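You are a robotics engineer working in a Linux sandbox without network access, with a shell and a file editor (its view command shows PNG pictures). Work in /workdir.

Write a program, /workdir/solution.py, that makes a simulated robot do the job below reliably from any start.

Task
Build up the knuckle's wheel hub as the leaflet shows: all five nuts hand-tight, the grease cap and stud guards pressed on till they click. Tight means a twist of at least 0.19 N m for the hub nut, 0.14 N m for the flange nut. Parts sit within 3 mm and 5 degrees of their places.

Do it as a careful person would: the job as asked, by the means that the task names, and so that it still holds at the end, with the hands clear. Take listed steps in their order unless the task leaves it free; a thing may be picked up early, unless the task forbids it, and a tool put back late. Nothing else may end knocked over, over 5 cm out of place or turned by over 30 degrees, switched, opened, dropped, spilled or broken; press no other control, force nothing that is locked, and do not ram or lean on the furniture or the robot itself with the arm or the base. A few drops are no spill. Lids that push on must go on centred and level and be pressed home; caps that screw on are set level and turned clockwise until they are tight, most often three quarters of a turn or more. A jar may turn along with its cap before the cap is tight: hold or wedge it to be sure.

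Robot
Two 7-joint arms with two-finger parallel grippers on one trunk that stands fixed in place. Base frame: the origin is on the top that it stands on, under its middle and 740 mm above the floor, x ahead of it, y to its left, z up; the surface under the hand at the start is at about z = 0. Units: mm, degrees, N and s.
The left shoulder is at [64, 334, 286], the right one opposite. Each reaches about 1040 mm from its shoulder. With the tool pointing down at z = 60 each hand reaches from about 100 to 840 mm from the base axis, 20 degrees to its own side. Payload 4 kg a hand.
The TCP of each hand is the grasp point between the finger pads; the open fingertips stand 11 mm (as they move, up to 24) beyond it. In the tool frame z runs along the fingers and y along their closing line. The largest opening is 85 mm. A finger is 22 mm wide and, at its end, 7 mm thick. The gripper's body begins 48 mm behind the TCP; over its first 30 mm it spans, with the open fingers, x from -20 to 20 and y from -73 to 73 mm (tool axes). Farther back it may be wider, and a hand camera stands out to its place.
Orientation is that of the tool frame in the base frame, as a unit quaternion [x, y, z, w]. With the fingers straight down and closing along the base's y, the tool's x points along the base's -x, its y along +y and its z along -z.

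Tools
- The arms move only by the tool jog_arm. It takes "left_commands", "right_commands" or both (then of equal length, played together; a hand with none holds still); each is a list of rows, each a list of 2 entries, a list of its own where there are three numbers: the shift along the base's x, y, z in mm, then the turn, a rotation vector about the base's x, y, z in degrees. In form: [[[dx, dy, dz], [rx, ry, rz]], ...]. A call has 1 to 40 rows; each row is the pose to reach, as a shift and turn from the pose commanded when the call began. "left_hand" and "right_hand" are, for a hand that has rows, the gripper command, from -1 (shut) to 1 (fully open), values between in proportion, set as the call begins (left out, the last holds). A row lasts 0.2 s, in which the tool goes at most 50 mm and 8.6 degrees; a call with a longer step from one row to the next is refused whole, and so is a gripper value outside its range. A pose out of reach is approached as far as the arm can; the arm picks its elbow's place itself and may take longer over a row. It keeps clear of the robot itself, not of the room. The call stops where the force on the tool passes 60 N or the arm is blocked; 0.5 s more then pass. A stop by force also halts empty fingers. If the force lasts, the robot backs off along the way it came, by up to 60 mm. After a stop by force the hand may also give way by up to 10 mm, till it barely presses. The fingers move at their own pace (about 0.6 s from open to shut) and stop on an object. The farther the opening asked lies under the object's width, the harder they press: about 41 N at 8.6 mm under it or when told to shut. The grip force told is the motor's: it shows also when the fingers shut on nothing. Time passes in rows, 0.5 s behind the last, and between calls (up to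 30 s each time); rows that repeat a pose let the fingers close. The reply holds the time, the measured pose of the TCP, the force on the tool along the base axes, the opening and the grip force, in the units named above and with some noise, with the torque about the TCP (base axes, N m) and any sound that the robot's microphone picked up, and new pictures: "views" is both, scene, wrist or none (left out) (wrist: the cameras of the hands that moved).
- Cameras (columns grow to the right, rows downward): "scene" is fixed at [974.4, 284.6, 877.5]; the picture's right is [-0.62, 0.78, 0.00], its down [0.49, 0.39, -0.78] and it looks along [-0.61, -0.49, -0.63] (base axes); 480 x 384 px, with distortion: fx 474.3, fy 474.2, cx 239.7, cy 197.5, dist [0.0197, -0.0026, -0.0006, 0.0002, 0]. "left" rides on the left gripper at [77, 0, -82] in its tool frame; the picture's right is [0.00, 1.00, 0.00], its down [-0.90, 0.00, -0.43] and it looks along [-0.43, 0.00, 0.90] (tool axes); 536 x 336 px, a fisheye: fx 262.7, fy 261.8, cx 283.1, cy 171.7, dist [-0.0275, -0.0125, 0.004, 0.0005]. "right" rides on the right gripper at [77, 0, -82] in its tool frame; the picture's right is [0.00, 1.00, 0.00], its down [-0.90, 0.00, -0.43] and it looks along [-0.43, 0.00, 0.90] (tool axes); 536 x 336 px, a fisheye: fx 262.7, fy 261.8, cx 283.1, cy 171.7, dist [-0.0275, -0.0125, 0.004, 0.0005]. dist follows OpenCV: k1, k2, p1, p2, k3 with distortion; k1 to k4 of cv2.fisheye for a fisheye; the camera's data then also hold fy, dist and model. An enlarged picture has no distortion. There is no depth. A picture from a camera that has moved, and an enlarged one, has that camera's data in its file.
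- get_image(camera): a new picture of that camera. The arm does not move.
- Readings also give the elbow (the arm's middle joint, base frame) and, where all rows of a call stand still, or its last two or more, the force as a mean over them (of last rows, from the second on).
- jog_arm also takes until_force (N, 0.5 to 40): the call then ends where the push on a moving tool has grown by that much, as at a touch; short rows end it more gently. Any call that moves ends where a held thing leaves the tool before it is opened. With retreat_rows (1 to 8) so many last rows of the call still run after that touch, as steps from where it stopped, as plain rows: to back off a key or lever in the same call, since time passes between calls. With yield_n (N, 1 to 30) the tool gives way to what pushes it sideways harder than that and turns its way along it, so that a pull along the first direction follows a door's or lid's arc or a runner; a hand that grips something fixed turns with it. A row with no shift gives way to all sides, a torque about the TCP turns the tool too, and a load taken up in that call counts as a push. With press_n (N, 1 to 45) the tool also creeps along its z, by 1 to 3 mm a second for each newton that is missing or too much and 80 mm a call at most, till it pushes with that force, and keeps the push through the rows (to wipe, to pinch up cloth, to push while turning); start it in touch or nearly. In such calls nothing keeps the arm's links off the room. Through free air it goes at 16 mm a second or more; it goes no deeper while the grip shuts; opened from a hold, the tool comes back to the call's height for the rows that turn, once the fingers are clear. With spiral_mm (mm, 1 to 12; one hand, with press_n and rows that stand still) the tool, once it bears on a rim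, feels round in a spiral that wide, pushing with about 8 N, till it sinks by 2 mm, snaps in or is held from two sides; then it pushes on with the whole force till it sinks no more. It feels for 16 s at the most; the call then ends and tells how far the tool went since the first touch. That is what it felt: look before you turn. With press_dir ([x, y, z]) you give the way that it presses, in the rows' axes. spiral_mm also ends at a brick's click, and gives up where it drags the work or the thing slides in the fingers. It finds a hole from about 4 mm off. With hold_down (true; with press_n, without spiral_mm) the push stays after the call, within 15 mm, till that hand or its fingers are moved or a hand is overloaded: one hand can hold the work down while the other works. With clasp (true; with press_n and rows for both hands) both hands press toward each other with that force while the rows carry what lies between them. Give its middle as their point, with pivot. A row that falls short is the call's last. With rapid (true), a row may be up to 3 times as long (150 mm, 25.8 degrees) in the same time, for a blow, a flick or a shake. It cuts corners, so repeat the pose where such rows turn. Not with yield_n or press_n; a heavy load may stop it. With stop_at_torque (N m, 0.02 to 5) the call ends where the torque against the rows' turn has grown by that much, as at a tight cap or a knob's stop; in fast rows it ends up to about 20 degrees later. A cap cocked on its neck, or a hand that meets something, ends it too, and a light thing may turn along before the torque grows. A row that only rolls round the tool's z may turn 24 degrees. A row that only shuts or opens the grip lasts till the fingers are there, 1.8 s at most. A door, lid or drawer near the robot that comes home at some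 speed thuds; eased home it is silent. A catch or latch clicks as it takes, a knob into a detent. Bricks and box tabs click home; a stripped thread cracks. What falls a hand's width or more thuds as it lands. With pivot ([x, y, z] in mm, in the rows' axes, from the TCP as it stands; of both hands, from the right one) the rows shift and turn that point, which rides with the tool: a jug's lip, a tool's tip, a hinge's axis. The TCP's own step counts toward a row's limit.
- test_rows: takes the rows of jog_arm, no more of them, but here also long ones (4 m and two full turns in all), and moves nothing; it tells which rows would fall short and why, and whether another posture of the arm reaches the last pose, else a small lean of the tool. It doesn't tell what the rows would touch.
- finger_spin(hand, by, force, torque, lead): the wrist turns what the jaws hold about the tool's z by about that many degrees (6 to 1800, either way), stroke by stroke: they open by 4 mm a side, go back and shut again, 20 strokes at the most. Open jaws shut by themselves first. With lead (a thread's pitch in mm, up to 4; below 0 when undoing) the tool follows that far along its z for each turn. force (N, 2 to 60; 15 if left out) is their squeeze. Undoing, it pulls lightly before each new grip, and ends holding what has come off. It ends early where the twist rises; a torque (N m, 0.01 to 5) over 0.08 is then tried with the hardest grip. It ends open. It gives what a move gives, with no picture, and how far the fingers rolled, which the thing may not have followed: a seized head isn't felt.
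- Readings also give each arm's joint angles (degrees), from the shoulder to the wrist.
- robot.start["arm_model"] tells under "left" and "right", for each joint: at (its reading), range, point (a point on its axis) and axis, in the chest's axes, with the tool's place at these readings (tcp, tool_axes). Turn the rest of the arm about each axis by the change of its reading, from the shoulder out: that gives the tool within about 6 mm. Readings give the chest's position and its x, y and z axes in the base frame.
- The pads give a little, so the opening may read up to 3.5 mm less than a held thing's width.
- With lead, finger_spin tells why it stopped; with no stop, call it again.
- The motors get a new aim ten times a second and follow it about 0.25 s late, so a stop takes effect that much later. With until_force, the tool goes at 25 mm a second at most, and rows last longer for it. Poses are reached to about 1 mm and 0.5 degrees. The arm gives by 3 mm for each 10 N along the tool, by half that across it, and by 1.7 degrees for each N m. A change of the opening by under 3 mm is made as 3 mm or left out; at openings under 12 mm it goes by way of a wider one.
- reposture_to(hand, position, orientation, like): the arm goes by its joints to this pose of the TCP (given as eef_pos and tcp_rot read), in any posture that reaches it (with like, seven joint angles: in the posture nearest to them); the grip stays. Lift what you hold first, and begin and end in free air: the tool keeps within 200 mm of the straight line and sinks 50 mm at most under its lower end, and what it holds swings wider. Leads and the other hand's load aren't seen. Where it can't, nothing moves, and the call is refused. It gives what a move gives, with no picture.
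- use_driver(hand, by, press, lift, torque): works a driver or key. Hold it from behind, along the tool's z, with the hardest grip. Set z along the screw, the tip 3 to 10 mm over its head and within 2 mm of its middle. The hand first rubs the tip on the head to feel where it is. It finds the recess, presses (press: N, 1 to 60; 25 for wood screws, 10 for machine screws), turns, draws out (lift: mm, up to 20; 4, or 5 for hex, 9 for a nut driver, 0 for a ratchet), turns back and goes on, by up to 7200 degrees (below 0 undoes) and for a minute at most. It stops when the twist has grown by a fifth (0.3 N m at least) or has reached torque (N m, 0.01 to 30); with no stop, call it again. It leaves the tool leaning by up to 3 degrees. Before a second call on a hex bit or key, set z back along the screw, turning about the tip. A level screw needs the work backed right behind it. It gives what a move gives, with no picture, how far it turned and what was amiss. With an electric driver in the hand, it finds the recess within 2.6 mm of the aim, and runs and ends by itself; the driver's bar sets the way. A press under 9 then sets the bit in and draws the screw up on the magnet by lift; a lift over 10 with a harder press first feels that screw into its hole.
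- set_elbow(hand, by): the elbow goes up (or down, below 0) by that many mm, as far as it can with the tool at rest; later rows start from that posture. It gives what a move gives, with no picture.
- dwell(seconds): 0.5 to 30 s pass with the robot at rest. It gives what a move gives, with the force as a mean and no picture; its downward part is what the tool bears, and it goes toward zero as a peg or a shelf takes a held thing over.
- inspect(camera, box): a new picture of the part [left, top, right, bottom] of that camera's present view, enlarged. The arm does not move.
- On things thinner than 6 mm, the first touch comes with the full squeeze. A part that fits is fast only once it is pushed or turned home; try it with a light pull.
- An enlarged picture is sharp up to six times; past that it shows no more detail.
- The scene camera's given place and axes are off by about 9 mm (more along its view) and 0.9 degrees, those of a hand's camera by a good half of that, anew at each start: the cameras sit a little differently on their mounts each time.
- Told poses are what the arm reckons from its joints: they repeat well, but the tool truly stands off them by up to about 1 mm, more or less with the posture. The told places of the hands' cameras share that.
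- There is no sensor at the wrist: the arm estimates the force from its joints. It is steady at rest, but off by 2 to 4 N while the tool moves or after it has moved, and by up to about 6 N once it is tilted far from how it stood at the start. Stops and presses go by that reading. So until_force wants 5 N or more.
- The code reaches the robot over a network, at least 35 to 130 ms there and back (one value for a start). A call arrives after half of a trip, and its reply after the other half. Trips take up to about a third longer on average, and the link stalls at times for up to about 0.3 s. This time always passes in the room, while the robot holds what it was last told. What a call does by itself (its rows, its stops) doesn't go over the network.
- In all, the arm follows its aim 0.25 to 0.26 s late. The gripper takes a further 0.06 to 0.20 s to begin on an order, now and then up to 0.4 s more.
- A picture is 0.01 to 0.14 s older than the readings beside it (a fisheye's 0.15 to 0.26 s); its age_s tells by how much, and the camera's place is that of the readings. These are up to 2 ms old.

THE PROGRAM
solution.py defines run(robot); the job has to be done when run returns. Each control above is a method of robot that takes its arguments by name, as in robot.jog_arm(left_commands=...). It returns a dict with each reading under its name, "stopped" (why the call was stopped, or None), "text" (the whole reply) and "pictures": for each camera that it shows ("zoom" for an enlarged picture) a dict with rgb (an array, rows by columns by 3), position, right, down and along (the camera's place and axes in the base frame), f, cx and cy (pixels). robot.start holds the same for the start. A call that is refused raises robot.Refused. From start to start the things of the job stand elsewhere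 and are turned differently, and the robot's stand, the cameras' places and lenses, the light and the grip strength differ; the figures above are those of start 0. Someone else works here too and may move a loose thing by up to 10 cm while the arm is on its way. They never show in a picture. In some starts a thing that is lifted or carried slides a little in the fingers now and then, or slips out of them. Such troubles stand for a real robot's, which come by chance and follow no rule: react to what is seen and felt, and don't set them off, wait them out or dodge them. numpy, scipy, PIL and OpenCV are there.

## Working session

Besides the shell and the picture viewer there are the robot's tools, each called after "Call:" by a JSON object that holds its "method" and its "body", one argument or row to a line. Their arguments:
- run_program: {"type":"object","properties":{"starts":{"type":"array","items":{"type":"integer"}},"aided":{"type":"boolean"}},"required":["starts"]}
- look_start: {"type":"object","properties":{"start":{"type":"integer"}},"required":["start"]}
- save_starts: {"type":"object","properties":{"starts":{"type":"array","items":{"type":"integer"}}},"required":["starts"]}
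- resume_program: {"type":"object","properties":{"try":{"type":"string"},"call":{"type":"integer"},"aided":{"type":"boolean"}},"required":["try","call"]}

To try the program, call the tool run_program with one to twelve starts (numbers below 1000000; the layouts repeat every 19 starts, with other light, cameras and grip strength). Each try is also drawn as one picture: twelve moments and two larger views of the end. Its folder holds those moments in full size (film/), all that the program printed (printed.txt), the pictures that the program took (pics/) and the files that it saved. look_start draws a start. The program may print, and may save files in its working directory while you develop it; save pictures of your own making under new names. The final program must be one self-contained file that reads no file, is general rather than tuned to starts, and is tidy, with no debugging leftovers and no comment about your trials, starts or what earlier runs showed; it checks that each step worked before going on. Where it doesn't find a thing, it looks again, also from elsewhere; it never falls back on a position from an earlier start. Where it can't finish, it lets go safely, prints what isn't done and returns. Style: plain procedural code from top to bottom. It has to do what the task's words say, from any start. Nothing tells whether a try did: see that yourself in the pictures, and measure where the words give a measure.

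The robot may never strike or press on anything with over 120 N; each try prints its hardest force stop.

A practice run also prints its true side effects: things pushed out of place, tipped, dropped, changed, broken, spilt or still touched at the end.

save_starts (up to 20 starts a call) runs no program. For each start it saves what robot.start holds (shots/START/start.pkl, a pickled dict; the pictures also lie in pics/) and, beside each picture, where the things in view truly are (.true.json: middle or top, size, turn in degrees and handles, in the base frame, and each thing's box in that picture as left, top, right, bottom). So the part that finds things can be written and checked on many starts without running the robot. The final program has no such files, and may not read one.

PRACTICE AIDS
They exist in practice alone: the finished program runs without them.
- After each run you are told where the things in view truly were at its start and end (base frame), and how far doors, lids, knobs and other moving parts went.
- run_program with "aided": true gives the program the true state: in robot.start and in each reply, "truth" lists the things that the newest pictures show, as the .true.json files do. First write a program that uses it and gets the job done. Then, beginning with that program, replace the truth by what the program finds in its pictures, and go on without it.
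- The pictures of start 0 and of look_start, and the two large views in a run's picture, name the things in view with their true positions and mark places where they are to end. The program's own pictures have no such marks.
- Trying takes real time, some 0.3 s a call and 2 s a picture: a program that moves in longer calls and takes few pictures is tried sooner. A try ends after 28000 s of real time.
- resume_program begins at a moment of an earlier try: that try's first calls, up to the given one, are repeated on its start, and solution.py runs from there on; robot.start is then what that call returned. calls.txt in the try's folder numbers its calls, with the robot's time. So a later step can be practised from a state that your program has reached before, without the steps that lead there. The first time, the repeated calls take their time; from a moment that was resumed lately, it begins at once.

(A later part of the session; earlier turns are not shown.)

```bash
cd /workdir; cat src/50_steps* src/60_run*
```

```text
# ---------------------------------------------------------------- the leaflet's steps

# The parts in their order, each with its seat in the knuckle's frame; the guards' seats turn with the hub.
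STEPS = ([('bush', upright(*at, 205)) for at in EARS]
         + [('sensor', frame([-41, 87, 237], turn(Z, 114.5) @ turn(Y, 31)) @ upright(0, 0, -19)),
            ('shield', upright(0, 0, 229, 90)), ('bearing', upright(0, 0, 207, 90))]
         + [('flange nut', upright(*at, 237.3)) for at in STUDS]
         + [('seal', upright(0, 0, 251)), ('hub', upright(0, 0, 212)), ('washer', upright(0, 0, 276)),
            ('hub nut', upright(0, 0, 279)), ('cap', upright(0, 0, 276))]
         + [('guard', upright(*at, 265.5)) for at in WHEEL_STUDS])
SUNK = {'bush': 20, 'sensor': 14, 'bearing': 25, 'hub': 48}
THREAD = 9.0
TORQUE = {'flange nut': 0.25, 'hub nut': 0.3}
CLICKING = ('cap', 'guard')


# ---------------------------------------------------------------- searching

# Places of the hand (x, y, z, turn, lean) from which its camera sees the whole bench.
SURVEY = [(480, -300, 400, 5, 5), (330, -560, 400, -40, 0), (400, -640, 400, -45, 0), (260, -770, 400, -65, 0),
          (190, -640, 400, -70, 0), (190, -270, 400, 100, 0), (180, -90, 400, 60, 0), (170, 130, 400, 75, 0),
          (410, 110, 390, 52, 0), (430, -60, 400, 35, 0), (300, -90, 360, 80, 15)]


def survey_poses():
    return [frame([x, y, z], facing_down(yaw, lean)) for x, y, z, yaw, lean in SURVEY]


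def side_poses(thing=None):
    """Poses that look at the bench from other sides, under the knuckle, and from straight over a thing."""
    scene = surroundings()
    poses = [camera_pose(np.r_[at, 0], 470, facing_down(heading(at - world['knuckle'][:2, 3]), 15))
             for at in circle(100, 8, world['knuckle'][:2, 3])]
    poses += [frame([x, y, z], facing_down(yaw - 70, 10)) for x, y, z, yaw, _ in SURVEY]
    poses += [camera_pose(thing['pose'][:3, 3], 220, facing_down(yaw), Z) for yaw in range(-120, 180, 60) if thing]
    return [pose for pose in poses if way_cost([pose] + arc(pose, perch(pose)), 85, scene) < 0.1]


def scan(pose):
    visit(pose)
    take_stock(look(box=[173, 0, 393, 210]))


def loose(kind):
    return [thing for thing in things if thing['kind'] == kind]


def missing(kind):
    """How many parts of this kind are neither fitted nor known to lie somewhere."""
    return sum(step[0] == kind for step in STEPS) - sum(part['kind'] == kind for part in things + fitted)


def search(kind):
    """Looks over the bench, outward from where the last trouble was, till no part of this kind is missing."""
    for poses in (survey_poses, side_poses):
        for pose in sorted(poses(), key=lambda pose: gap(pose, world['trouble'])[0]) if missing(kind) > 0 else ():
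            scan(pose)
            if missing(kind) <= 0:
                return


def surround(kind, pose, margin):
    """Points round a part, for framing a picture."""
    hull = SHAPES[kind]['hull']
    hull = placed(pose, hull[np.hypot(hull[:, 0], hull[:, 1]) < 70])
    return np.vstack([hull + margin * side for side in (X, Y, -X, -Y)])


def bore_is_open(view, pose):
    """Whether the dark gap between the hub and the spindle shows where the washer would cover it."""
    shade = np.where(shape_mask(view, SPINDLE, upright(*pose[:2, 3]), 0), np.nan, view['tone'].mean(2))
    inner, outer = (lookup(shade, project(view, placed(pose, np.c_[circle(radius, 90), np.full(90, 1.5)])), np.nan)
                    for radius in (10.3, 14))
    return np.nanmedian(outer) - np.nanmedian(inner) > 0.6


def on_seat(kind, seat):
    """Looks at a seat. Gives the pose of the part that stands on or over it, or None."""
    shape = dict(SHAPES[kind], sunk=SUNK.get(kind, -1))
    eye = camera_pose(placed(seat, shape['middle']), 200, facing_down(0, 10))
    visit(shifted(eye, max(0.0, 345 - eye[2, 3]) * Z))
    view = look(surround(kind, seat, 25))
    shifts = np.vstack([grid([0, 0], 1.5, 0.75) + height * Z for height in np.arange(-3, 28, 0.75)]) @ seat[:3, :3].T
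    twists = range(-30, 30, 6) if kind in NUTS else range(-45, 45, 3) if kind == 'hub' else (0,)
    guesses = [seat] + sweep(view, shape, seat, shifts, view['fingers'], np.outer(twists, seat[:3, 2]), 60)[0][::10]
    fits = [fit(view, shape, guess, [1, 1, 2, 2, 2, 4], view['fingers'], 1.5) for guess in guesses]
    pose, agreement = max(fits, key=lambda result: result[1])
    world['agreement'] = agreement
    return None if agreement < 0.38 or kind == 'washer' and bore_is_open(view, pose) else pose


# ---------------------------------------------------------------- taking a part and setting it down

def holds(kind=None):
    """Whether the fingers are shut on something, and as wide apart as that kind of part needs."""
    if reading('gripper_force') <= 3:
        act('dwell', seconds=1)
    narrow, wide = (0.7 * GRIPS[kind][2] - 1, GRIPS[kind][2] + 4) if kind else (0, 85)
    return reading('gripper_force') > 3 and max(1.5, narrow) < reading('opening') < wide


def release(kind):
    set_jaws(GRIPS[kind][2] + 8)
    world['held'] = None


def about_pads(kind, rotation):
    """A rotation about the middle of the finger pads, in the tool's frame."""
    pads = (tip_reach(GRIPS[kind][2]) - 11) * Z
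    return frame(pads, rotation) @ frame(-pads)


def squared_up(kind, held):
    """How a part sits once the shutting fingers have turned it parallel to them."""
    return about_pads(kind, tipping(held[:3, 2], held[:3, 2] * [1, 0, 1])) @ held


def grip(thing, way):
    """Goes gently down the last of a way, shuts the fingers on the thing and lifts it a little.
    Gives its pose in the tool's frame."""
    kind, grasp = thing['kind'], way[0]
    forget(thing)
    if follow(way[:index_at(way, 18)][::-1] + [grasp], until_force=14):
        raise RuntimeError(f'the fingers touched something at the {kind}')
    if kind == 'washer' and level_at(grasp[:2, 3]) != SHAPES['washer rest']['level']:
        follow([shifted(grasp, -2 * Z)])  # a flat washer is only caught with the fingertips on its ground
    set_jaws(0)
    if not holds(kind):
        set_jaws(GRIPS[kind][2] + 10)
        raise RuntimeError(f'the {kind} is not in the fingers')
    held = squared_up(kind, np.linalg.inv(tool()) @ thing['pose'])
    held[1, 3] = squared_up(kind, np.linalg.inv(grasp) @ thing['pose'])[1, 3] if kind == 'shield' else 0.0
    world['held'] = kind, held
    roll, way = way_upright(thing, grasp, surroundings()) if needs_righting(thing, grasp) else ([], way)
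    world['way'] = roll + way
    arrive(roll + way[1:4], within=5)
    return held


def pick(thing, seat, way):
    """Takes a thing, after a close look at it on the way down. Gives its pose in the tool's frame."""
    kind, first = thing['kind'], way[0]
    world['tried'].append(first)
    enter(way, index_at(way, 75), GRIPS[kind][2] + 10, within=5)
    if 'outlet' not in thing:
        thing['sharpness'] = 0.0
        take_stock(look(surround(kind, thing['pose'], 45)))
    if not any(thing is other for other in loose(kind)):
        raise RuntimeError(f'the {kind} is no longer where it was')
    way = plan_pick(thing, seat, lambda grasp: max(gap(grasp, first)) < 22)
    if way is None:
        raise RuntimeError(f'the {kind} does not lie as it seemed')
    world['way'], near = way, index_at(way, 18)
    arrive(way[near:max(near + 1, len(way) - len(ahead(way, tool())))][::-1], within=1.0)
    return in_hand(kind, grip(thing, way))


def fit_held(view, kind, guess):
    """The held part's pose near a guess, and how well it agrees with the view."""
    shape, axes = SHAPES[kind], view['tool'][:3, :3]
    shifts = grid([0, 0], 9, 0.75)[:, [0, 2, 1]] @ axes.T
    twists = range(-30, 30, 10) if kind in NUTS else (0,)
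    spins = [tilt * axes[:, 1] + twist * guess[:3, 2] for tilt in range(-15, 16, 3) for twist in twists]
    starts = [guess] + sweep(view, shape, guess, shifts, view['fingers'], spins)[0][::5]
    fits = [fit(view, shape, start, [2, 0.3, 1.5, 0.5, 3, 3], view['fingers'], 1.5, axes) for start in starts]
    return max(fits, key=lambda result: result[1] - 0.01 * gap(result[0], guess)[0])


def in_hand(kind, held):
    """Where the part truly sits in the hand. Its distance from the camera is believed only if clearly changed."""
    shape, hand = SHAPES[kind], tool()
    if not holds(kind):
        raise RuntimeError(f'the {kind} has slipped out')
    view = look(surround(kind, hand @ held, 14))
    pose, agreement = fit_held(view, kind, hand @ held)
    for swing in (20, -20, 40, -40, 60, -60) if agreement < 0.4 else ():
        other = fit_held(view, kind, hand @ about_pads(kind, turn(Y, swing)) @ held)
        if other[1] > max(0.4, agreement + 0.05):
            pose, agreement = other
    ray = placed(pose, shape['middle']) - view['pose'][:3, 3]
    ray /= np.linalg.norm(ray)
    doubt = np.clip((placed(pose, shape['middle']) - placed(hand @ held, shape['middle'])) @ ray, -1.2, 1.2)
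    world['agreement'] = agreement
    if agreement < 0.27:
        raise RuntimeError(f'the {kind} does not sit in the fingers as it should')
    world['held'] = kind, np.linalg.inv(hand) @ shifted(pose, -doubt * ray)
    return world['held'][1]


def carry(kind, held, way, goal):
    """Takes the held part to a pose on another way."""
    route = plan_carry(kind, held, ahead(world['way'], tool()), goal)
    world['way'] = route + ahead(way, goal)
    arrive(route, within=5)
    world['way'] = way


def set_down(kind, held):
    """Lays the held part on a free spot of the bench."""
    way = plan_set_down(kind, held)
    if way is None:
        raise RuntimeError(f'there is no room to set the {kind} down')
    carry(kind, held, way, way[3])
    follow(line(way[3], shifted(way[0], -2 * Z), 4), until_force=8)
    things.append(dict(kind=kind, pose=tool() @ held, score=1.3, sharpness=0.0))
    release(kind)


def untried(grasp):
    return sum(max(gap(grasp, other)) < 10 for other in world['tried']) < 2


def pass_across(thing):
    """Has the left arm move a thing to a free spot, if it can grasp it. Gives whether it did."""
    world['hand'] = 'left'
    way = plan_pick(thing, None, untried)
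    world['hand'] = 'right'
    if way:
        world['tried'].append(way[0])
        change_hand('left')
        enter(way, index_at(way, 18), GRIPS[thing['kind']][2] + 10, within=1.0)
        set_down(thing['kind'], grip(thing, way))
    return way is not None


def fish_out(thing):
    """Moves a bush that lies in the holder's bore to a free spot, if the fingers get at it. Gives whether they did."""
    sunk = thing['kind'] == 'bush' and level_at(thing['pose'][:2, 3] + 15 * thing['pose'][:2, 2]) == SHAPES['hub holder']['level']
    way = next((way for way in ways_to_pinch(thing) if untried(way[0])), None) if sunk else None
    if way is None:
        return False
    world['tried'].append(way[0])
    thing['studied'] = False
    enter(way, 8, PINCH, within=0.8)
    down = (way[0] - way[1])[:3, 3] / 2
    follow(way[7::-1] + [shifted(way[0], 2 * down)], until_force=6)
    if (way[0] - tool())[:3, 3] @ down > 1.5:
        follow([tool()] * 2, press_n=8, spiral_mm=2.5, press_dir=down.tolist())
    set_jaws(0)
    if not holds():
        raise RuntimeError('the bush is not in the fingers')
    forget(thing)
    world['held'] = 'bush', np.linalg.inv(way[0]) @ thing['pose']
    arrive(way[2:10], within=5)
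    set_down(*world['held'])
    return True


def free_up(thing):
    """Takes one measure for a thing that the right hand cannot grasp: a better look, a pinch, the left arm,
    or a neighbour moved aside."""
    if not thing.get('studied'):
        thing.update(studied=True, sharpness=0.0)
        for pose in sorted(side_poses(thing), key=lambda pose: gap(pose, thing['pose'])[0])[:2]:
            scan(pose)
        return
    if fish_out(thing) or pass_across(thing):
        return
    for other in sorted(things, key=lambda other: gap(other['pose'], thing['pose'])[0]):
        if other is not thing and other['kind'] in GRIPS and gap(other['pose'], thing['pose'])[0] < 160:
            way = plan_pick(other, None, untried)
            if way:
                return set_down(other['kind'], pick(other, None, way))
    thing['studied'] = False
    raise LookupError(f"there is no way to grasp the {thing['kind']}")


def fetch(kind, seat):
    """Picks up a part of this kind, and gives its pose in the tool's frame; or makes one easier to grasp."""
    search(kind)
    if not loose(kind):
        raise LookupError(f'no {kind} is to be seen')
    for thing in sorted(loose(kind), key=lambda thing: ('outlet' not in thing, -thing['pose'][2, 2].round(1))):
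        way = plan_pick(thing, seat, untried)
        if way:
            return pick(thing, seat, way)
    return free_up(thing)


# ---------------------------------------------------------------- fitting a part

def standing(seat, pose):
    """How far a part stands above its seat and beside it, and by how much it is tilted."""
    offset = placed(np.linalg.inv(seat), pose[:3, 3])
    return offset[2], np.hypot(*offset[:2]), angle_between(seat[:3, 2], pose[:3, 2])


def insert(kind, seat, held):
    """Lowers the held part from over its seat, feeling for the hole where it catches, and always with a nut."""
    axis = seat[:3, 2]
    hover = seat @ upright(0, 0, hover_height(seat))
    for _ in range(3):
        held = in_hand(kind, held)
        arrive(line(tool(), hover @ np.linalg.inv(held), 15) + [hover @ np.linalg.inv(held)], within=1.0)
        for feel in (True, False):
            goal = max(shortfall(kind, held), THREAD * (kind in NUTS))
            follow(line(tool(), shifted(tool(), (goal - 3 - standing(seat, tool() @ held)[0]) * axis), 4), until_force=10)
            held = in_hand(kind, held)
            low = standing(seat, tool() @ held)[0] < goal + (5 if kind in CLICKING + LARGE else 2)
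            if low and not (feel and kind in NUTS):
                return
            if feel:
                follow([tool()] * 2, press_n=12, spiral_mm=4, press_dir=(-axis).tolist())
        arrive(line(tool(), shifted(tool(), (hover_height(seat) - standing(seat, tool() @ held)[0]) * axis), 15), within=5)
    raise RuntimeError(f'the {kind} does not go onto its seat')


def place(kind, seat, held):
    """Puts the held part on its seat, or on the bench if it needs another grasp for that."""
    way, seat, _ = way_in(kind, seat, held, surroundings(), arm_terms(tool())[5])
    if way is None:
        return set_down(kind, held)
    world['visited'] = True
    carry(kind, held, way, seat @ upright(0, 0, hover_height(seat)) @ np.linalg.inv(held))
    world['clicked'] = False
    insert(kind, seat, held)
    if kind in CLICKING:
        follow([tool()] * 10, press_n=28, press_dir=(-seat[:3, 2]).tolist())
    release(kind)


def tighten(kind, pose):
    """Takes a nut on its thread straight from above, and runs it down till it is hand-tight."""
    width = GRIPS[kind][2] + 9
    way = way_in(kind, pose, np.linalg.inv(frame([0, 0, 5.5 + tip_reach(width)], FLIP)), surroundings())[0]
    if way is None:
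        raise RuntimeError(f'the hand cannot get at the {kind}')
    enter(way, 1, width, within=1.0)
    if follow(line(way[1], way[0], 4), until_force=12):
        raise RuntimeError(f'the fingers touched something at the {kind}')
    for _ in range(5):
        if act('finger_spin', hand='right', by=1080, lead=1.5, torque=TORQUE[kind])['stopped']:
            break
    world['tight'] = 'torque asked for' in readings['text']


def advance(kind, seat):
    """Takes a step of the leaflet one stage further, by what is seen on the seat. Gives the part's pose once it is home."""
    pose = on_seat(kind, seat) if world['visited'] else None
    if pose is not None:
        height, beside, tilt = standing(seat, pose)
        fast = world['tight'] if kind in NUTS else world['clicked'] or kind not in CLICKING
        in_line = beside < 6 and tilt < max(4, 280 / SHAPES[kind]['size'].max())
        if in_line:
            pose = frame(placed(seat, height * Z), tipping(pose[:3, 2], seat[:3, 2]) @ pose[:3, :3])
        if in_line and fast and height < (5 if kind in LARGE else 3.8):
            return pose
        if in_line and kind in NUTS and height < THREAD + 3.5:
            return tighten(kind, pose)
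        things[:] = [thing for thing in things if 'outlet' not in thing]
        things.append(dict(kind=kind, pose=pose, outlet=max(30, hover_height(seat) - height) * seat[:3, 2],
                           score=1.3, sharpness=0.0))
    held = fetch(kind, seat)
    return None if held is None else place(kind, seat, held)


def recover():
    """Gets the hand empty, and the right one to a perch."""
    if world['held'] and holds():
        set_down(*world['held'])
    world['held'] = None
    change_hand('right')
    leave()


def install(kind, seat):
    """Does one step of the leaflet, going on from whatever goes wrong."""
    world.update(visited=False, clicked=False, tight=False, tried=[], held=None)
    patience = 18
    while patience > 0:
        patience -= 1
        try:
            recover()
            pose = advance(kind, seat)
        except (RuntimeError, LookupError, world['robot'].Refused) as trouble:
            print(f'Going on after trouble with the {kind}: {trouble}')
            world['trouble'] = tool()
            patience -= 5 * isinstance(trouble, LookupError)
            continue
        if pose is not None:
            twist = heading((seat[:3, :3].T @ pose[:3, :3])[:, 0]) if kind in ('hub',) + NUTS else 0.0
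            fitted.append(dict(kind=kind, pose=seat @ upright(0, 0, 0, twist)))
            return
    raise RuntimeError(f'the {kind} could not be fitted')


def seat_of(kind, seat):
    """A step's seat in the base frame. The hub is looked at once more before the cap hides its middle."""
    hub = next((part for part in fitted if part['kind'] == 'hub'), None)
    if kind == 'cap':
        pose = on_seat('hub', hub['pose'])
        if pose is not None:
            hub['pose'] = upright(*hub['pose'][:3, 3], heading(pose[:3, 0]))
    if kind == 'guard':
        return upright(*hub['pose'][:2, 3], 0, heading(hub['pose'][:3, 0])) @ seat
    return world['knuckle'] @ seat


def prepare(robot):
    axes = Rot.from_matrix(np.array([[0, 1, 0], [-0.9033, 0, -0.429], [-0.429, 0, 0.9033]]).T).as_matrix()
    world.update(mount=frame([77, 0, -82], axes), lens=robot.start['pictures']['right'])
    world['hand'] = 'left'
    reposture(parking())
    world['hand'] = 'right'
    reposture(frame([310, -255, 470], facing_down(0)))
    world['trouble'] = tool()
    learn_wood(find_knuckle())
    for pose in survey_poses():
        scan(pose)


def let_go():
    """Leaves the hands empty and clear."""
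    try:
        recover()
    except (RuntimeError, world['robot'].Refused) as trouble:
        print(f'The hand could not be put away: {trouble}')
        if world['held']:
            release(world['held'][0])


def run(robot):
    world.update(robot=robot, held=None, way=[])
    readings.update(robot.start)
    try:
        prepare(robot)
        for kind, seat in STEPS:
            install(kind, seat_of(kind, seat))
        print('The hub is built up.')
    except (RuntimeError, robot.Refused) as trouble:
        print(f'Giving up, as {trouble}. Not fitted:', ', '.join(kind for kind, _ in STEPS[len(fitted):]))
    let_go()
```

```bash
cd /workdir; cat src/20_camera* src/30_knuckle* src/35_finding*
```

```text
# ---------------------------------------------------------------- the hand's camera

def project(view, points):
    local = (points - view['pose'][:3, 3]) @ view['pose'][:3, :3]
    return view['centre'] + view['f'] * local[..., :2] / np.maximum(local[..., 2:], 1.0)


def outline_mask(view, point_sets, grow=2):
    mask = np.zeros(view['rgb'].shape[:2], np.uint8)
    for points in point_sets:
        pixels = (8 * np.clip(project(view, points), -3000, 3000)).round().astype(np.int32)
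        cv2.fillConvexPoly(mask, cv2.convexHull(pixels), 1, shift=3)
    return cv2.dilate(mask, np.ones((2 * grow + 1,) * 2)) > 0


def shape_mask(view, shape, pose, grow=2):
    return outline_mask(view, [placed(pose, corners) for corners in shape['lumps']], grow)


def aim_view(view):
    """Sets the camera's pose from the mount, and masks the fingers."""
    view['pose'] = view['tool'] @ world['mount']
    corners = [[(x, y, z) for x in box[:, 0] for y in box[:, 1] for z in box[:, 2]]
               for box in gripper_boxes(view['opening'])[:11]]
    view['fingers'] = outline_mask(view, [placed(view['tool'], box) for box in corners])


def make_view(picture, pose, width):
    tone = np.log(picture['rgb'].astype(np.float32) + 16)
    view = dict(rgb=picture['rgb'], tone=cv2.GaussianBlur(tone, (0, 0), 0.9), f=picture['f'],
                centre=np.array([picture['cx'], picture['cy']]), tool=pose, opening=width)
    aim_view(view)
    return view


def lookup(image, pixels, outside):
    column, row = np.round(pixels[..., 0]).astype(int), np.round(pixels[..., 1]).astype(int)
    inside = (column >= 2) & (row >= 2) & (column < image.shape[1] - 2) & (row < image.shape[0] - 2)
    return np.where(inside, image[row * inside, column * inside], outside)


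def visible_edges(view, shape, pose, hidden):
    """The edges of a shape that show in a view, in the shape's frame, and their share of all that face it."""
    points, tangents = edges_from(shape, placed(np.linalg.inv(pose), view['pose'][:3, 3]))
    shown = ~lookup(hidden, project(view, placed(pose, points)), True)
    return points[shown], tangents[shown], shown.mean() if len(shown) else 0.0


def edge_pulls(view, pose, points, tangents, reach):
    """For each edge point: how far across the nearest edge of the picture lies (pixels), how much that
    counts, and how the point's pixel moves with a shift of the point."""
    spots = placed(pose, points)
    pixels = project(view, spots)
    slopes = np.stack([(project(view, spots + 0.01 * axis) - pixels) / 0.01 for axis in (X, Y, Z)], 2)
    along = np.einsum('nij,nj->ni', slopes, tangents @ pose[:3, :3].T)
    normal = along[:, ::-1] * [1, -1] / np.linalg.norm(along, axis=1)[:, None]
    offsets = np.arange(-reach - 1, reach + 1.01, 0.5)
    probes = (pixels[:, None] + offsets[:, None] * normal[:, None]).astype(np.float32)
    sideways = (1.5 * normal[:, None, ::-1] * [1, -1]).astype(np.float32)
    tones = sum(cv2.remap(view['tone'], probes + k * sideways, None, cv2.INTER_LINEAR, borderMode=cv2.BORDER_REPLICATE)
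                for k in (-1, 0, 1)) / 3
    steep = np.linalg.norm(tones[:, 2:] - tones[:, :-2], axis=2)
    before, here, after = steep[:, :-2], steep[:, 1:-1], steep[:, 2:]
    offsets = offsets[2:-2]
    merit = ((here >= before) & (here > after)) * np.minimum(here / 0.06, 1) * np.exp(-(offsets / reach) ** 2)
    best, rows = merit.argmax(1), np.arange(len(spots))
    before, here, after = before[rows, best], here[rows, best], after[rows, best]
    fine = np.clip((before - after) / (2 * (before - 2 * here + after) - 1e-9), -1, 1)
    weight = (merit[rows, best] > 0) * np.clip((here - 0.015) / 0.05, 0, 1)
    return offsets[best] + 0.5 * fine, weight, np.einsum('ni,nij->nj', normal, slopes)


def nudged(pose, step, centre):
    """The pose after a small shift and a small turn (radians) about a centre."""
    spin = Rot.from_rotvec(step[3:]).as_matrix()
    return frame(centre + step[:3] + spin @ (pose[:3, 3] - centre), spin @ pose[:3, :3])


def fit(view, shape, pose, play, hidden, reach=2.5, axes=np.eye(3)):
    """Moves a shape onto its edges in the view. Play is how far it may be off, along and about the axes
    (mm, degrees); reach is how far edges are sought (mm). Gives the pose and the share of edges that agree."""
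    scale = view['f'] / np.linalg.norm(placed(pose, shape['middle']) - view['pose'][:3, 3])
    freedom = np.kron(np.eye(2), axes) * np.r_[play[:3], np.radians(play[3:])]
    moved = np.zeros(6)
    for turn_count, pixels in enumerate(np.geomspace(max(reach * scale, 2.0), 1.5, 8)):
        if turn_count % 3 == 0:
            points, tangents, _ = visible_edges(view, shape, pose, hidden)
        if len(points) < 12:
            return pose, 0.0
        centre = placed(pose, shape['middle'])
        pull, weight, slope = edge_pulls(view, pose, points, tangents, np.ceil(2 * pixels) / 2)
        rows = np.c_[slope, np.cross(placed(pose, points) - centre, slope)] @ freedom
        step = np.zeros(6)
        for _ in range(4):
            trust = 0.15 * weight / (1 + ((pull - rows @ step) / (0.4 * pixels)) ** 2)
            step = np.linalg.solve(rows.T @ (rows * trust[:, None]) + np.eye(6), rows.T @ (trust * pull) - moved)
        moved += step
        pose = nudged(pose, freedom @ step, centre)
    return pose, float(np.mean(weight * np.exp(-0.5 * (pull - rows @ step) ** 2)))


def grain(view):
    """The direction of the picture's edges as a double angle, as long as the edge is strong (1 at most)."""
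    if 'grain' not in view:
        dx, dy = (cv2.Sobel(view['tone'], cv2.CV_32F, *order, scale=1 / 8) for order in ((1, 0), (0, 1)))
        energy = cv2.GaussianBlur(np.dstack([(dx * dx - dy * dy).sum(2), (2 * dx * dy).sum(2)]), (0, 0), 0.8)
        size = np.linalg.norm(energy, axis=2) + 1e-9
        view['grain'] = (energy[..., 0] + 1j * energy[..., 1]) / size * np.clip((np.sqrt(size) - 0.01) / 0.04, 0, 1)
    return view['grain']


def sweep(view, shape, pose, shifts, hidden, spins=((0, 0, 0),), keep=20):
    """Tries a pose at many shifts and small turns (rotation vectors); gives the best poses and their scores."""
    centre, middle = shifts.mean(0), placed(pose, shape['middle'])
    points, tangents = edges_from(shape, placed(np.linalg.inv(shifted(pose, centre)), view['pose'][:3, 3]))
    chosen = np.random.default_rng(0).permutation(len(points))[:144]
    spins = np.radians(spins)
    turns = Rot.from_rotvec(spins).as_matrix().transpose(0, 2, 1)
    points = middle + (placed(pose, points[chosen]) - middle) @ turns
    along = project(view, points + centre + tangents[chosen] @ pose[:3, :3].T @ turns) - project(view, points + centre)
    wanted = -np.exp(-2j * np.arctan2(along[..., 1], along[..., 0]))
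    field = np.where(hidden, np.nan, grain(view))
    spin, shift = np.divmod(np.arange(len(spins) * len(shifts)), len(shifts))
    total = np.zeros(len(spin))
    for first in range(0, len(chosen), 16):
        found = lookup(field, project(view, points[spin, first:first + 16] + shifts[shift, None]), np.nan)
        agree = np.maximum((found * wanted[spin, first:first + 16]).real, 0) ** 2 / (np.abs(found) + 1e-6)
        total += np.nan_to_num(agree, nan=0.25).sum(1)
        best = np.argsort(-total)[:max(keep, len(total) // 3)]
        spin, shift, total = spin[best], shift[best], total[best]
    return ([nudged(pose, np.r_[shifts[j], spins[i]], middle) for i, j in zip(spin[:keep], shift[:keep])],
            total[:keep] / len(chosen))


def grid(centre, half, step):
    span = np.arange(-(half // step), half // step + 1) * step
    return np.stack(np.meshgrid(centre[0] + span, centre[1] + span, [0.0]), -1).reshape(-1, 3)


def camera_pose(aim, distance, axes, ray=(-0.3, 0.0, 0.954)):
    """The tool's pose from which the camera sees a point at that distance, along that ray of the tool."""
    return frame(aim - axes @ (world['mount'][:3, 3] + distance * np.array(ray)), axes)


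def box_round(points, pose, least=30):
    """The part of the fisheye picture that holds the points."""
    lens = world['lens']
    local = placed(np.linalg.inv(pose @ world['mount']), points)
    off = np.hypot(local[:, 0], local[:, 1]) + 1e-9
    angle = np.arctan2(off, local[:, 2])
    bent = angle * np.polyval([*lens['dist'][::-1], 1], angle ** 2)
    pixels = [lens['cx'], lens['cy']] + local[:, :2] * (bent / off)[:, None] * [lens['f'], lens['fy']]
    size = np.array(lens['rgb'].shape[1::-1])
    low, high = np.clip(pixels.min(0), 0, size), np.clip(pixels.max(0), 0, size)
    half = np.maximum((high - low) / 2, least)
    centre = np.clip((low + high) / 2, half, size - half)
    return [int(v) for v in (*(centre - half), *(centre + half))]


def look(points=None, box=None):
    """An enlarged picture of the right hand's camera that holds the points."""
    reply = act('inspect', camera='right', box=box or box_round(np.asarray(points), tool()))
    return make_view(reply['pictures']['zoom'], tool(), reading('opening'))


# ---------------------------------------------------------------- finding the knuckle, and the camera's true mount

# The hand's turn and lean, the camera's distance, and the ray of the tool along which the spindle shows.
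KNUCKLE_VIEWS = [(-100, 0, 190, (-0.3, 0, 0.954)), (-30, 0, 260, (0, 0.45, 0.893)), (0, 0, 190, (-0.33, 0, 0.944)),
                 (0, 0, 260, (0, -0.45, 0.893)), (60, 20, 200, (-0.3, 0, 0.954)), (140, 0, 190, (-0.3, 0, 0.954))]


def spot_knuckle(view):
    """The pose of the knuckle by its spindle and studs, or None."""
    camera = view['pose']
    below = camera[:3, 3] + camera[:3, :3] @ [*((268 - view['centre']) / view['f']), 1] * (camera[2, 3] - 260)
    guesses = []
    for yaw in range(-12, 13, 3):
        poses, scores = sweep(view, SPINDLE, upright(0, 0, 0, yaw), grid(below, 130, 1.2), view['fingers'])
        guesses += [(scores[k], poses[k]) for k in (0, 5)]
    fits = [fit(view, SPINDLE, pose, [4, 4, 6, 1, 1, 2], view['fingers'])
            for _, pose in sorted(guesses, key=lambda guess: -guess[0])[:5]]
    pose, agreement = max(fits, key=lambda result: result[1])
    return pose if agreement > 0.4 else None


def solve_mount(sightings, knuckle):
    """The camera's mount and the knuckle's pose that explain all sightings (tool pose, knuckle in the camera)."""
    def guess(x):
        return (world['mount'] @ frame(x[:3], Rot.from_rotvec(x[3:6], degrees=True).as_matrix()),
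                upright(knuckle[0, 3] + x[6], knuckle[1, 3] + x[7], x[8], heading(knuckle[:3, 0]) + x[9]))

    def misses(x):
        mount, pose = guess(x)
        errors = [np.linalg.inv(pose) @ hand @ mount @ seen for hand, seen in sightings]
        return np.concatenate([np.r_[(placed(e, 260 * Z) - 260 * Z) / [0.4, 0.4, 0.6],
                                     Rot.from_matrix(e[:3, :3]).as_rotvec(degrees=True) / [0.2, 0.2, 0.1]]
                               for e in errors] + [x / [6, 6, 6, 1, 1, 1, 20, 20, 0.3, 3]])

    return guess(least_squares(misses, np.zeros(10), loss='soft_l1').x)


def find_knuckle():
    """Finds the knuckle, and from several views of its spindle the camera's true mount."""
    for x, y in ((310, -255), (310, -410), (310, -100), (430, -300), (310, -560)):
        visit(frame([x, y, 470], facing_down(0)))
        first = look(box=[153, 0, 413, 215])
        knuckle = spot_knuckle(first)
        if knuckle is not None:
            break
    else:
        raise RuntimeError('the knuckle is not to be seen')
    sightings = [(first['tool'], np.linalg.inv(first['pose']) @ knuckle)]
    for yaw, lean, distance, ray in KNUCKLE_VIEWS:
        pose = camera_pose(placed(knuckle, 260 * Z), distance, facing_down(yaw, lean), ray)
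        arrive(arc(tool(), pose) + [pose] * 2, within=5)
        view = look(placed(knuckle, SPINDLE['hull'] * [1.25, 1.25, 1]))
        seen = sweep(view, SPINDLE, knuckle, grid([0, 0], 16, 0.6), view['fingers'])[0][0]
        for reach in (3, 1):
            seen, agreement = fit(view, SPINDLE, seen, [4, 4, 6, 1, 1, 1], view['fingers'], reach)
        if agreement > 0.3:
            sightings.append((view['tool'], np.linalg.inv(view['pose']) @ seen))
            world['mount'], knuckle = solve_mount(sightings, knuckle)
    if len(sightings) < 4:
        raise RuntimeError('the spindle does not show clearly enough')
    world['knuckle'] = knuckle
    return first


# ---------------------------------------------------------------- finding the loose things

LARGE = ('shield', 'bearing', 'hub')
SEARCHES = [('grey', LARGE), ('grey', ('cap', 'flange nut') + FIXTURES), ('bright', ('washer',)),
            ('gold', ('bush', 'hub nut', 'guard')), ('red', ('seal',)), ('blue', ('sensor',))]


def bench_under(view, pixels):
    """Where the rays through the pixels meet the bench."""
    camera = view['pose']
    rays = np.concatenate([(pixels - view['centre']) / view['f'], np.ones_like(pixels[..., :1])], -1) @ camera[:3, :3].T
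    return camera[:2, 3] + rays[..., :2] * camera[2, 3] / np.maximum(-rays[..., 2:], 0.3)


def pixels_of(view):
    rows, columns = view['rgb'].shape[:2]
    return np.stack(np.meshgrid(np.arange(columns), np.arange(rows)), -1).astype(float)


def hues(view):
    """Redness, yellowness and brightness of each pixel."""
    return view['tone'] @ np.array([[1, 0, 1 / 3], [-1, 1, 1 / 3], [0, -1, 1 / 3]], np.float32)


def blocked(view):
    """The pixels in which the bench is out of sight for good."""
    spots = bench_under(view, pixels_of(view))
    beyond = ((spots < BENCH[0]) | (spots > BENCH[1])).any(2)
    bodies = [(KNUCKLE, world['knuckle']), (SPINDLE, world['knuckle']), (TRUNK, np.eye(4))]
    bodies += [(SHAPES[part['kind']], part['pose']) for part in fitted]
    return np.any([beyond, view['fingers']] + [shape_mask(view, *body) for body in bodies], 0)


def learn_wood(view):
    """Takes the bench's colour as the measure for all other colours."""
    world['wood'] = np.median(hues(view)[~blocked(view) & ~shape_mask(view, PLATE, world['knuckle'])], 0)


def colours(view):
    if 'colours' not in view:
        red, yellow, bright = (hues(view) - world['wood']).transpose(2, 0, 1)
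        grey = (yellow < -0.09) & (yellow > -0.45) & (red > -0.3)
        view['colours'] = {'grey': grey, 'bright': grey & (bright > -0.22),
                           'gold': (yellow > 0.13) & (red < 0.35), 'yellow': yellow > 0.4,
                           'red': (red > 0.2) & (yellow < 0.2), 'blue': yellow < -0.42}
    return view['colours']


def resting_axes(shape, tilt):
    """The ways in which a thing can lie at a tilt, in steps fine enough for matching its outline."""
    period = shape['period'] if tilt % 180 == 0 else 360
    count = max(1, round(period / np.clip(700 / shape['size'].max(), 6, 20)))
    return [turn(Z, yaw) @ turn(Y, tilt) for yaw in np.linspace(0, period, count, False)]


def laid(shape, axes, spot, level):
    """The pose of a thing that rests at that level with its middle over the spot."""
    return frame([*(spot - (axes @ shape['middle'])[:2]), level - (shape['hull'] @ axes[2]).min()], axes)


def stencil(shape, pose, eye, cell):
    """The thing's outline as the eye sees it on the bench, weighted against a band round it, and its corner."""
    points = placed(pose, np.vstack([shape['painted'], shape['skin'][shape['skin'][:, 2] >= shape.get('bare', 0)]]))
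    flat = eye[:2] + (points[:, :2] - eye[:2]) * eye[2] / (eye[2] - points[:, 2:])
    corner = flat.min(0) - 2 * cell
    cells = np.round((flat - corner) / cell).astype(int)
    inner = np.zeros(cells.max(0) + 3, np.uint8)
    inner[cells[:, 0], cells[:, 1]] = 1
    inner = cv2.morphologyEx(inner, cv2.MORPH_CLOSE, np.ones((3, 3)))
    band = cv2.dilate(inner, np.ones((5, 5))) - inner
    return (inner / inner.sum() - band / band.sum()).astype(np.float32), corner


def likeness(view, shape, axes, spot, level, signs, cell, half):
    """The pose within half of the spot whose outline best matches the signed colour mask, and how well (up to 1)."""
    eye = view['pose'][:3, 3]
    pose = laid(shape, axes, spot, level)
    weights, corner = stencil(shape, pose, eye, cell)
    count = int(half / cell)
    low = corner - count * cell
    to_view = np.array([[view['f'], 0, view['centre'][0]], [0, view['f'], view['centre'][1]], [0, 0, 1]]) @ view['pose'][:3, :3].T
    patch = cv2.warpPerspective(signs, to_view @ np.c_[cell * Y, cell * X, [*low, 0] - eye],
                                (weights.shape[1] + 2 * count, weights.shape[0] + 2 * count), flags=cv2.WARP_INVERSE_MAP | 1)
    scores = cv2.matchTemplate(patch, weights, cv2.TM_CCORR)
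    best = np.array(np.unravel_index(scores.argmax(), scores.shape))
    shrink = 1 - placed(pose, shape['middle'])[2] / eye[2]
    return shifted(pose, [*((best - count) * cell * shrink), 0]), float(scores.max())


def level_at(spot):
    """The height on which a thing with its middle over the spot rests."""
    for thing in things:
        if 'level' in SHAPES[thing['kind']] and np.linalg.norm(thing['pose'][:2, 3] - spot) < 20:
            return SHAPES[thing['kind']]['level']
    return 10.0 * solid_at(PLATE, placed(np.linalg.inv(world['knuckle']), [[*spot, 5]]))[0]


def outline_match(view, shape, pose, hidden):
    """How well the thing's colour fills its outline and ends there, up to 1."""
    scale = view['f'] / np.linalg.norm(placed(pose, shape['middle']) - view['pose'][:3, 3])
    lumps = [placed(pose, lump) for lump in shape['lumps'] if lump[:, 2].max() > shape.get('bare', 0)]
    band = outline_mask(view, lumps, int(1 + 2.5 * scale)) & ~outline_mask(view, lumps, 1) & ~hidden
    colour = colours(view)[shape['colour']]
    filled = lookup(np.where(hidden, np.nan, colour), project(view, placed(pose, shape['painted'])), np.nan)
    return np.nansum(filled) / (np.isfinite(filled).sum() + 1) - (colour & band).sum() / (band.sum() + 1)


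def share_in_sight(view, shape, pose, hidden):
    return 1 - lookup(hidden, project(view, placed(pose, shape['filling'][::5])), True).mean()


def snapped(view, shape, pose, hidden):
    """The pose nearby, shifted and turned a little, at which the edges of a large thing agree best."""
    side = np.cross(Z, pose[:3, 2])
    tilts = (-10, -5, 0, 5, 10) if np.linalg.norm(side) > 0.2 else (0,)
    spins = [yaw * Z + 0.8 * tilt * side + roll * pose[:3, 2] for yaw in (-8, -4, 0, 4, 8) for tilt in tilts for roll in tilts]
    return sweep(view, shape, pose, grid([0, 0], 10, 1.25), hidden, spins)[0][0]


def examine(view, kind, pose, hidden):
    """Fits a resting thing to the view. Its score is about 1.6 where it is right and under 1.25 where it is wrong."""
    shape = SHAPES[kind]
    tipped = 10 < angle_between(pose[:3, 2], Z) < 170
    pose, agreement = fit(view, shape, pose, [4, 4, 4, 8, 8, 10] if tipped else [4, 4, 2, 0.3, 0.3, 10], hidden, 3.0)
    shown = share_in_sight(view, shape, pose, hidden)
    distance = np.linalg.norm(placed(pose, shape['middle']) - view['pose'][:3, 3])
    outline = outline_match(view, shape, pose, hidden)
    return dict(kind=kind, pose=pose, score=agreement + outline - 0.08 * (pose[2, 2] < 0.9), outline=outline,
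                shown=shown, sharpness=shown ** 3 / distance)


def guesses_for(view, kind, blob, hidden):
    """The likeliest poses of a thing of that kind in a blob of its colour, one or two for each way to rest."""
    shape, eye = SHAPES[kind], view['pose'][:3, 3]
    spots = bench_under(view, np.argwhere(blob)[:, ::-1].astype(float))
    extent = np.ptp(spots, axis=0).max()
    if extent < 0.6 * shape['size'][:2].max():
        return []
    spot = eye[:2] + ((spots.min(0) + spots.max(0)) / 2 - eye[:2]) * (1 - shape['size'][2] / 2 / eye[2])
    cell = max(1.5, shape['size'].max() / 40)
    signs = np.where(hidden, 0, (blob & colours(view)[shape['colour']]) - 0.5).astype(np.float32)
    signs = cv2.GaussianBlur(signs, (0, 0), 0.3 * cell * view['f'] / eye[2])
    guesses = []
    for tilt in shape['rests']:
        rough = [likeness(view, shape, axes, spot, 0.0, signs, cell, extent / 2) for axes in resting_axes(shape, tilt)]
        for pose, _ in sorted(rough, key=lambda guess: -guess[1])[:3]:
            middle = placed(pose, shape['middle'])[:2]
            guesses.append(likeness(view, shape, pose[:3, :3], middle, level_at(middle), signs, cell, 10))
    best = max(score for _, score in guesses)
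    poses = [pose for pose, score in guesses if score > max(0.38, best - 0.15)]
    return [snapped(view, shape, pose, hidden) for pose in poses] if kind in LARGE + FIXTURES else poses


def blobs_of(view, colour, hidden):
    mask = cv2.morphologyEx((colours(view)[colour] & ~hidden).astype(np.uint8), cv2.MORPH_OPEN, np.ones((4, 4)))
    count, labels, sizes, _ = cv2.connectedComponentsWithStats(cv2.dilate(mask, np.ones((3, 3))))
    least = 130 * (view['f'] / view['pose'][2, 3]) ** 2
    return [labels == k for k in range(1, count) if sizes[k, cv2.CC_STAT_AREA] > least]


def explain(view, blob, kinds, hidden, rivals=()):
    """The thing that accounts for most of a blob, or None."""
    found = [examine(view, kind, pose, hidden) for kind in kinds for pose in guesses_for(view, kind, blob, hidden)]
    return max([thing for thing in [*found, *rivals] if thing['score'] > 1.3 and thing['shown'] > 0.6], default=None,
               key=lambda thing: (thing['score'] - 1.2) * thing['shown']
               * np.sqrt(shape_mask(view, SHAPES[thing['kind']], thing['pose']).sum()))


def forget(thing):
    things[:] = [other for other in things if other is not thing]


def top_of(thing):
    return placed(thing['pose'], SHAPES[thing['kind']]['hull'])[:, 2].max()


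def overlap(thing, other):
    """The share of a thing that lies inside another one."""
    points = placed(np.linalg.inv(other['pose']) @ thing['pose'], SHAPES[thing['kind']]['filling'][::5])
    return solid_at(SHAPES[other['kind']], points).mean()


def covered(view, kinds):
    """What is out of sight or already accounted for, when things of these kinds are sought."""
    hidden = view['blocked'].copy()
    for thing in things:
        if thing['kind'] in LARGE + kinds or not (kinds == LARGE or thing['kind'] in FIXTURES + ('washer',)):
            hidden |= shape_mask(view, SHAPES[thing['kind']], thing['pose'])
    return hidden


def check_known(view):
    """Drops the things that are no longer where they were, and looks anew at those that now show more sharply."""
    hidden = view['blocked']
    for thing in sorted(things, key=top_of, reverse=True):
        shape = SHAPES[thing['kind']]
        if share_in_sight(view, shape, thing['pose'], hidden) > 0.75:
            again = examine(view, thing['kind'], thing['pose'], hidden)
            sharper = again['sharpness'] > 1.1 * thing['sharpness']
            if again['score'] < (0.8 if thing['kind'] in FIXTURES else 1.1) and (sharper or again['outline'] < 0.25):
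                forget(thing)
                continue
            if sharper or again['score'] > thing['score'] + 0.15:
                kinds = next(kinds for _, kinds in SEARCHES if thing['kind'] in kinds)
                blob = shape_mask(view, shape, again['pose'], 8) & ~hidden
                thing.update(explain(view, blob, kinds, hidden, [again]) or {})
        mouths = [placed(thing['pose'], lumps_of(hole)[0][24:]) for hole in shape['holes'] if thing['kind'] in FIXTURES]
        hidden = hidden | shape_mask(view, SHAPES[thing['kind']], thing['pose']) & ~outline_mask(view, mouths, 0)


def take_stock(view):
    """Brings the list of things up to date with a view."""
    view['blocked'] = blocked(view)
    check_known(view)
    for colour, kinds in SEARCHES:
        blobs = blobs_of(view, colour, covered(view, kinds))
        while blobs:
            blob = blobs.pop()
            thing = explain(view, blob, kinds, covered(view, kinds))
            if thing and all(overlap(thing, other) < 0.25 or other['score'] < thing['score'] for other in things):
                things[:] = [other for other in things if overlap(other, thing) < 0.25] + [thing]
                blobs += blobs_of(view, colour, covered(view, kinds) | ~blob)
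```

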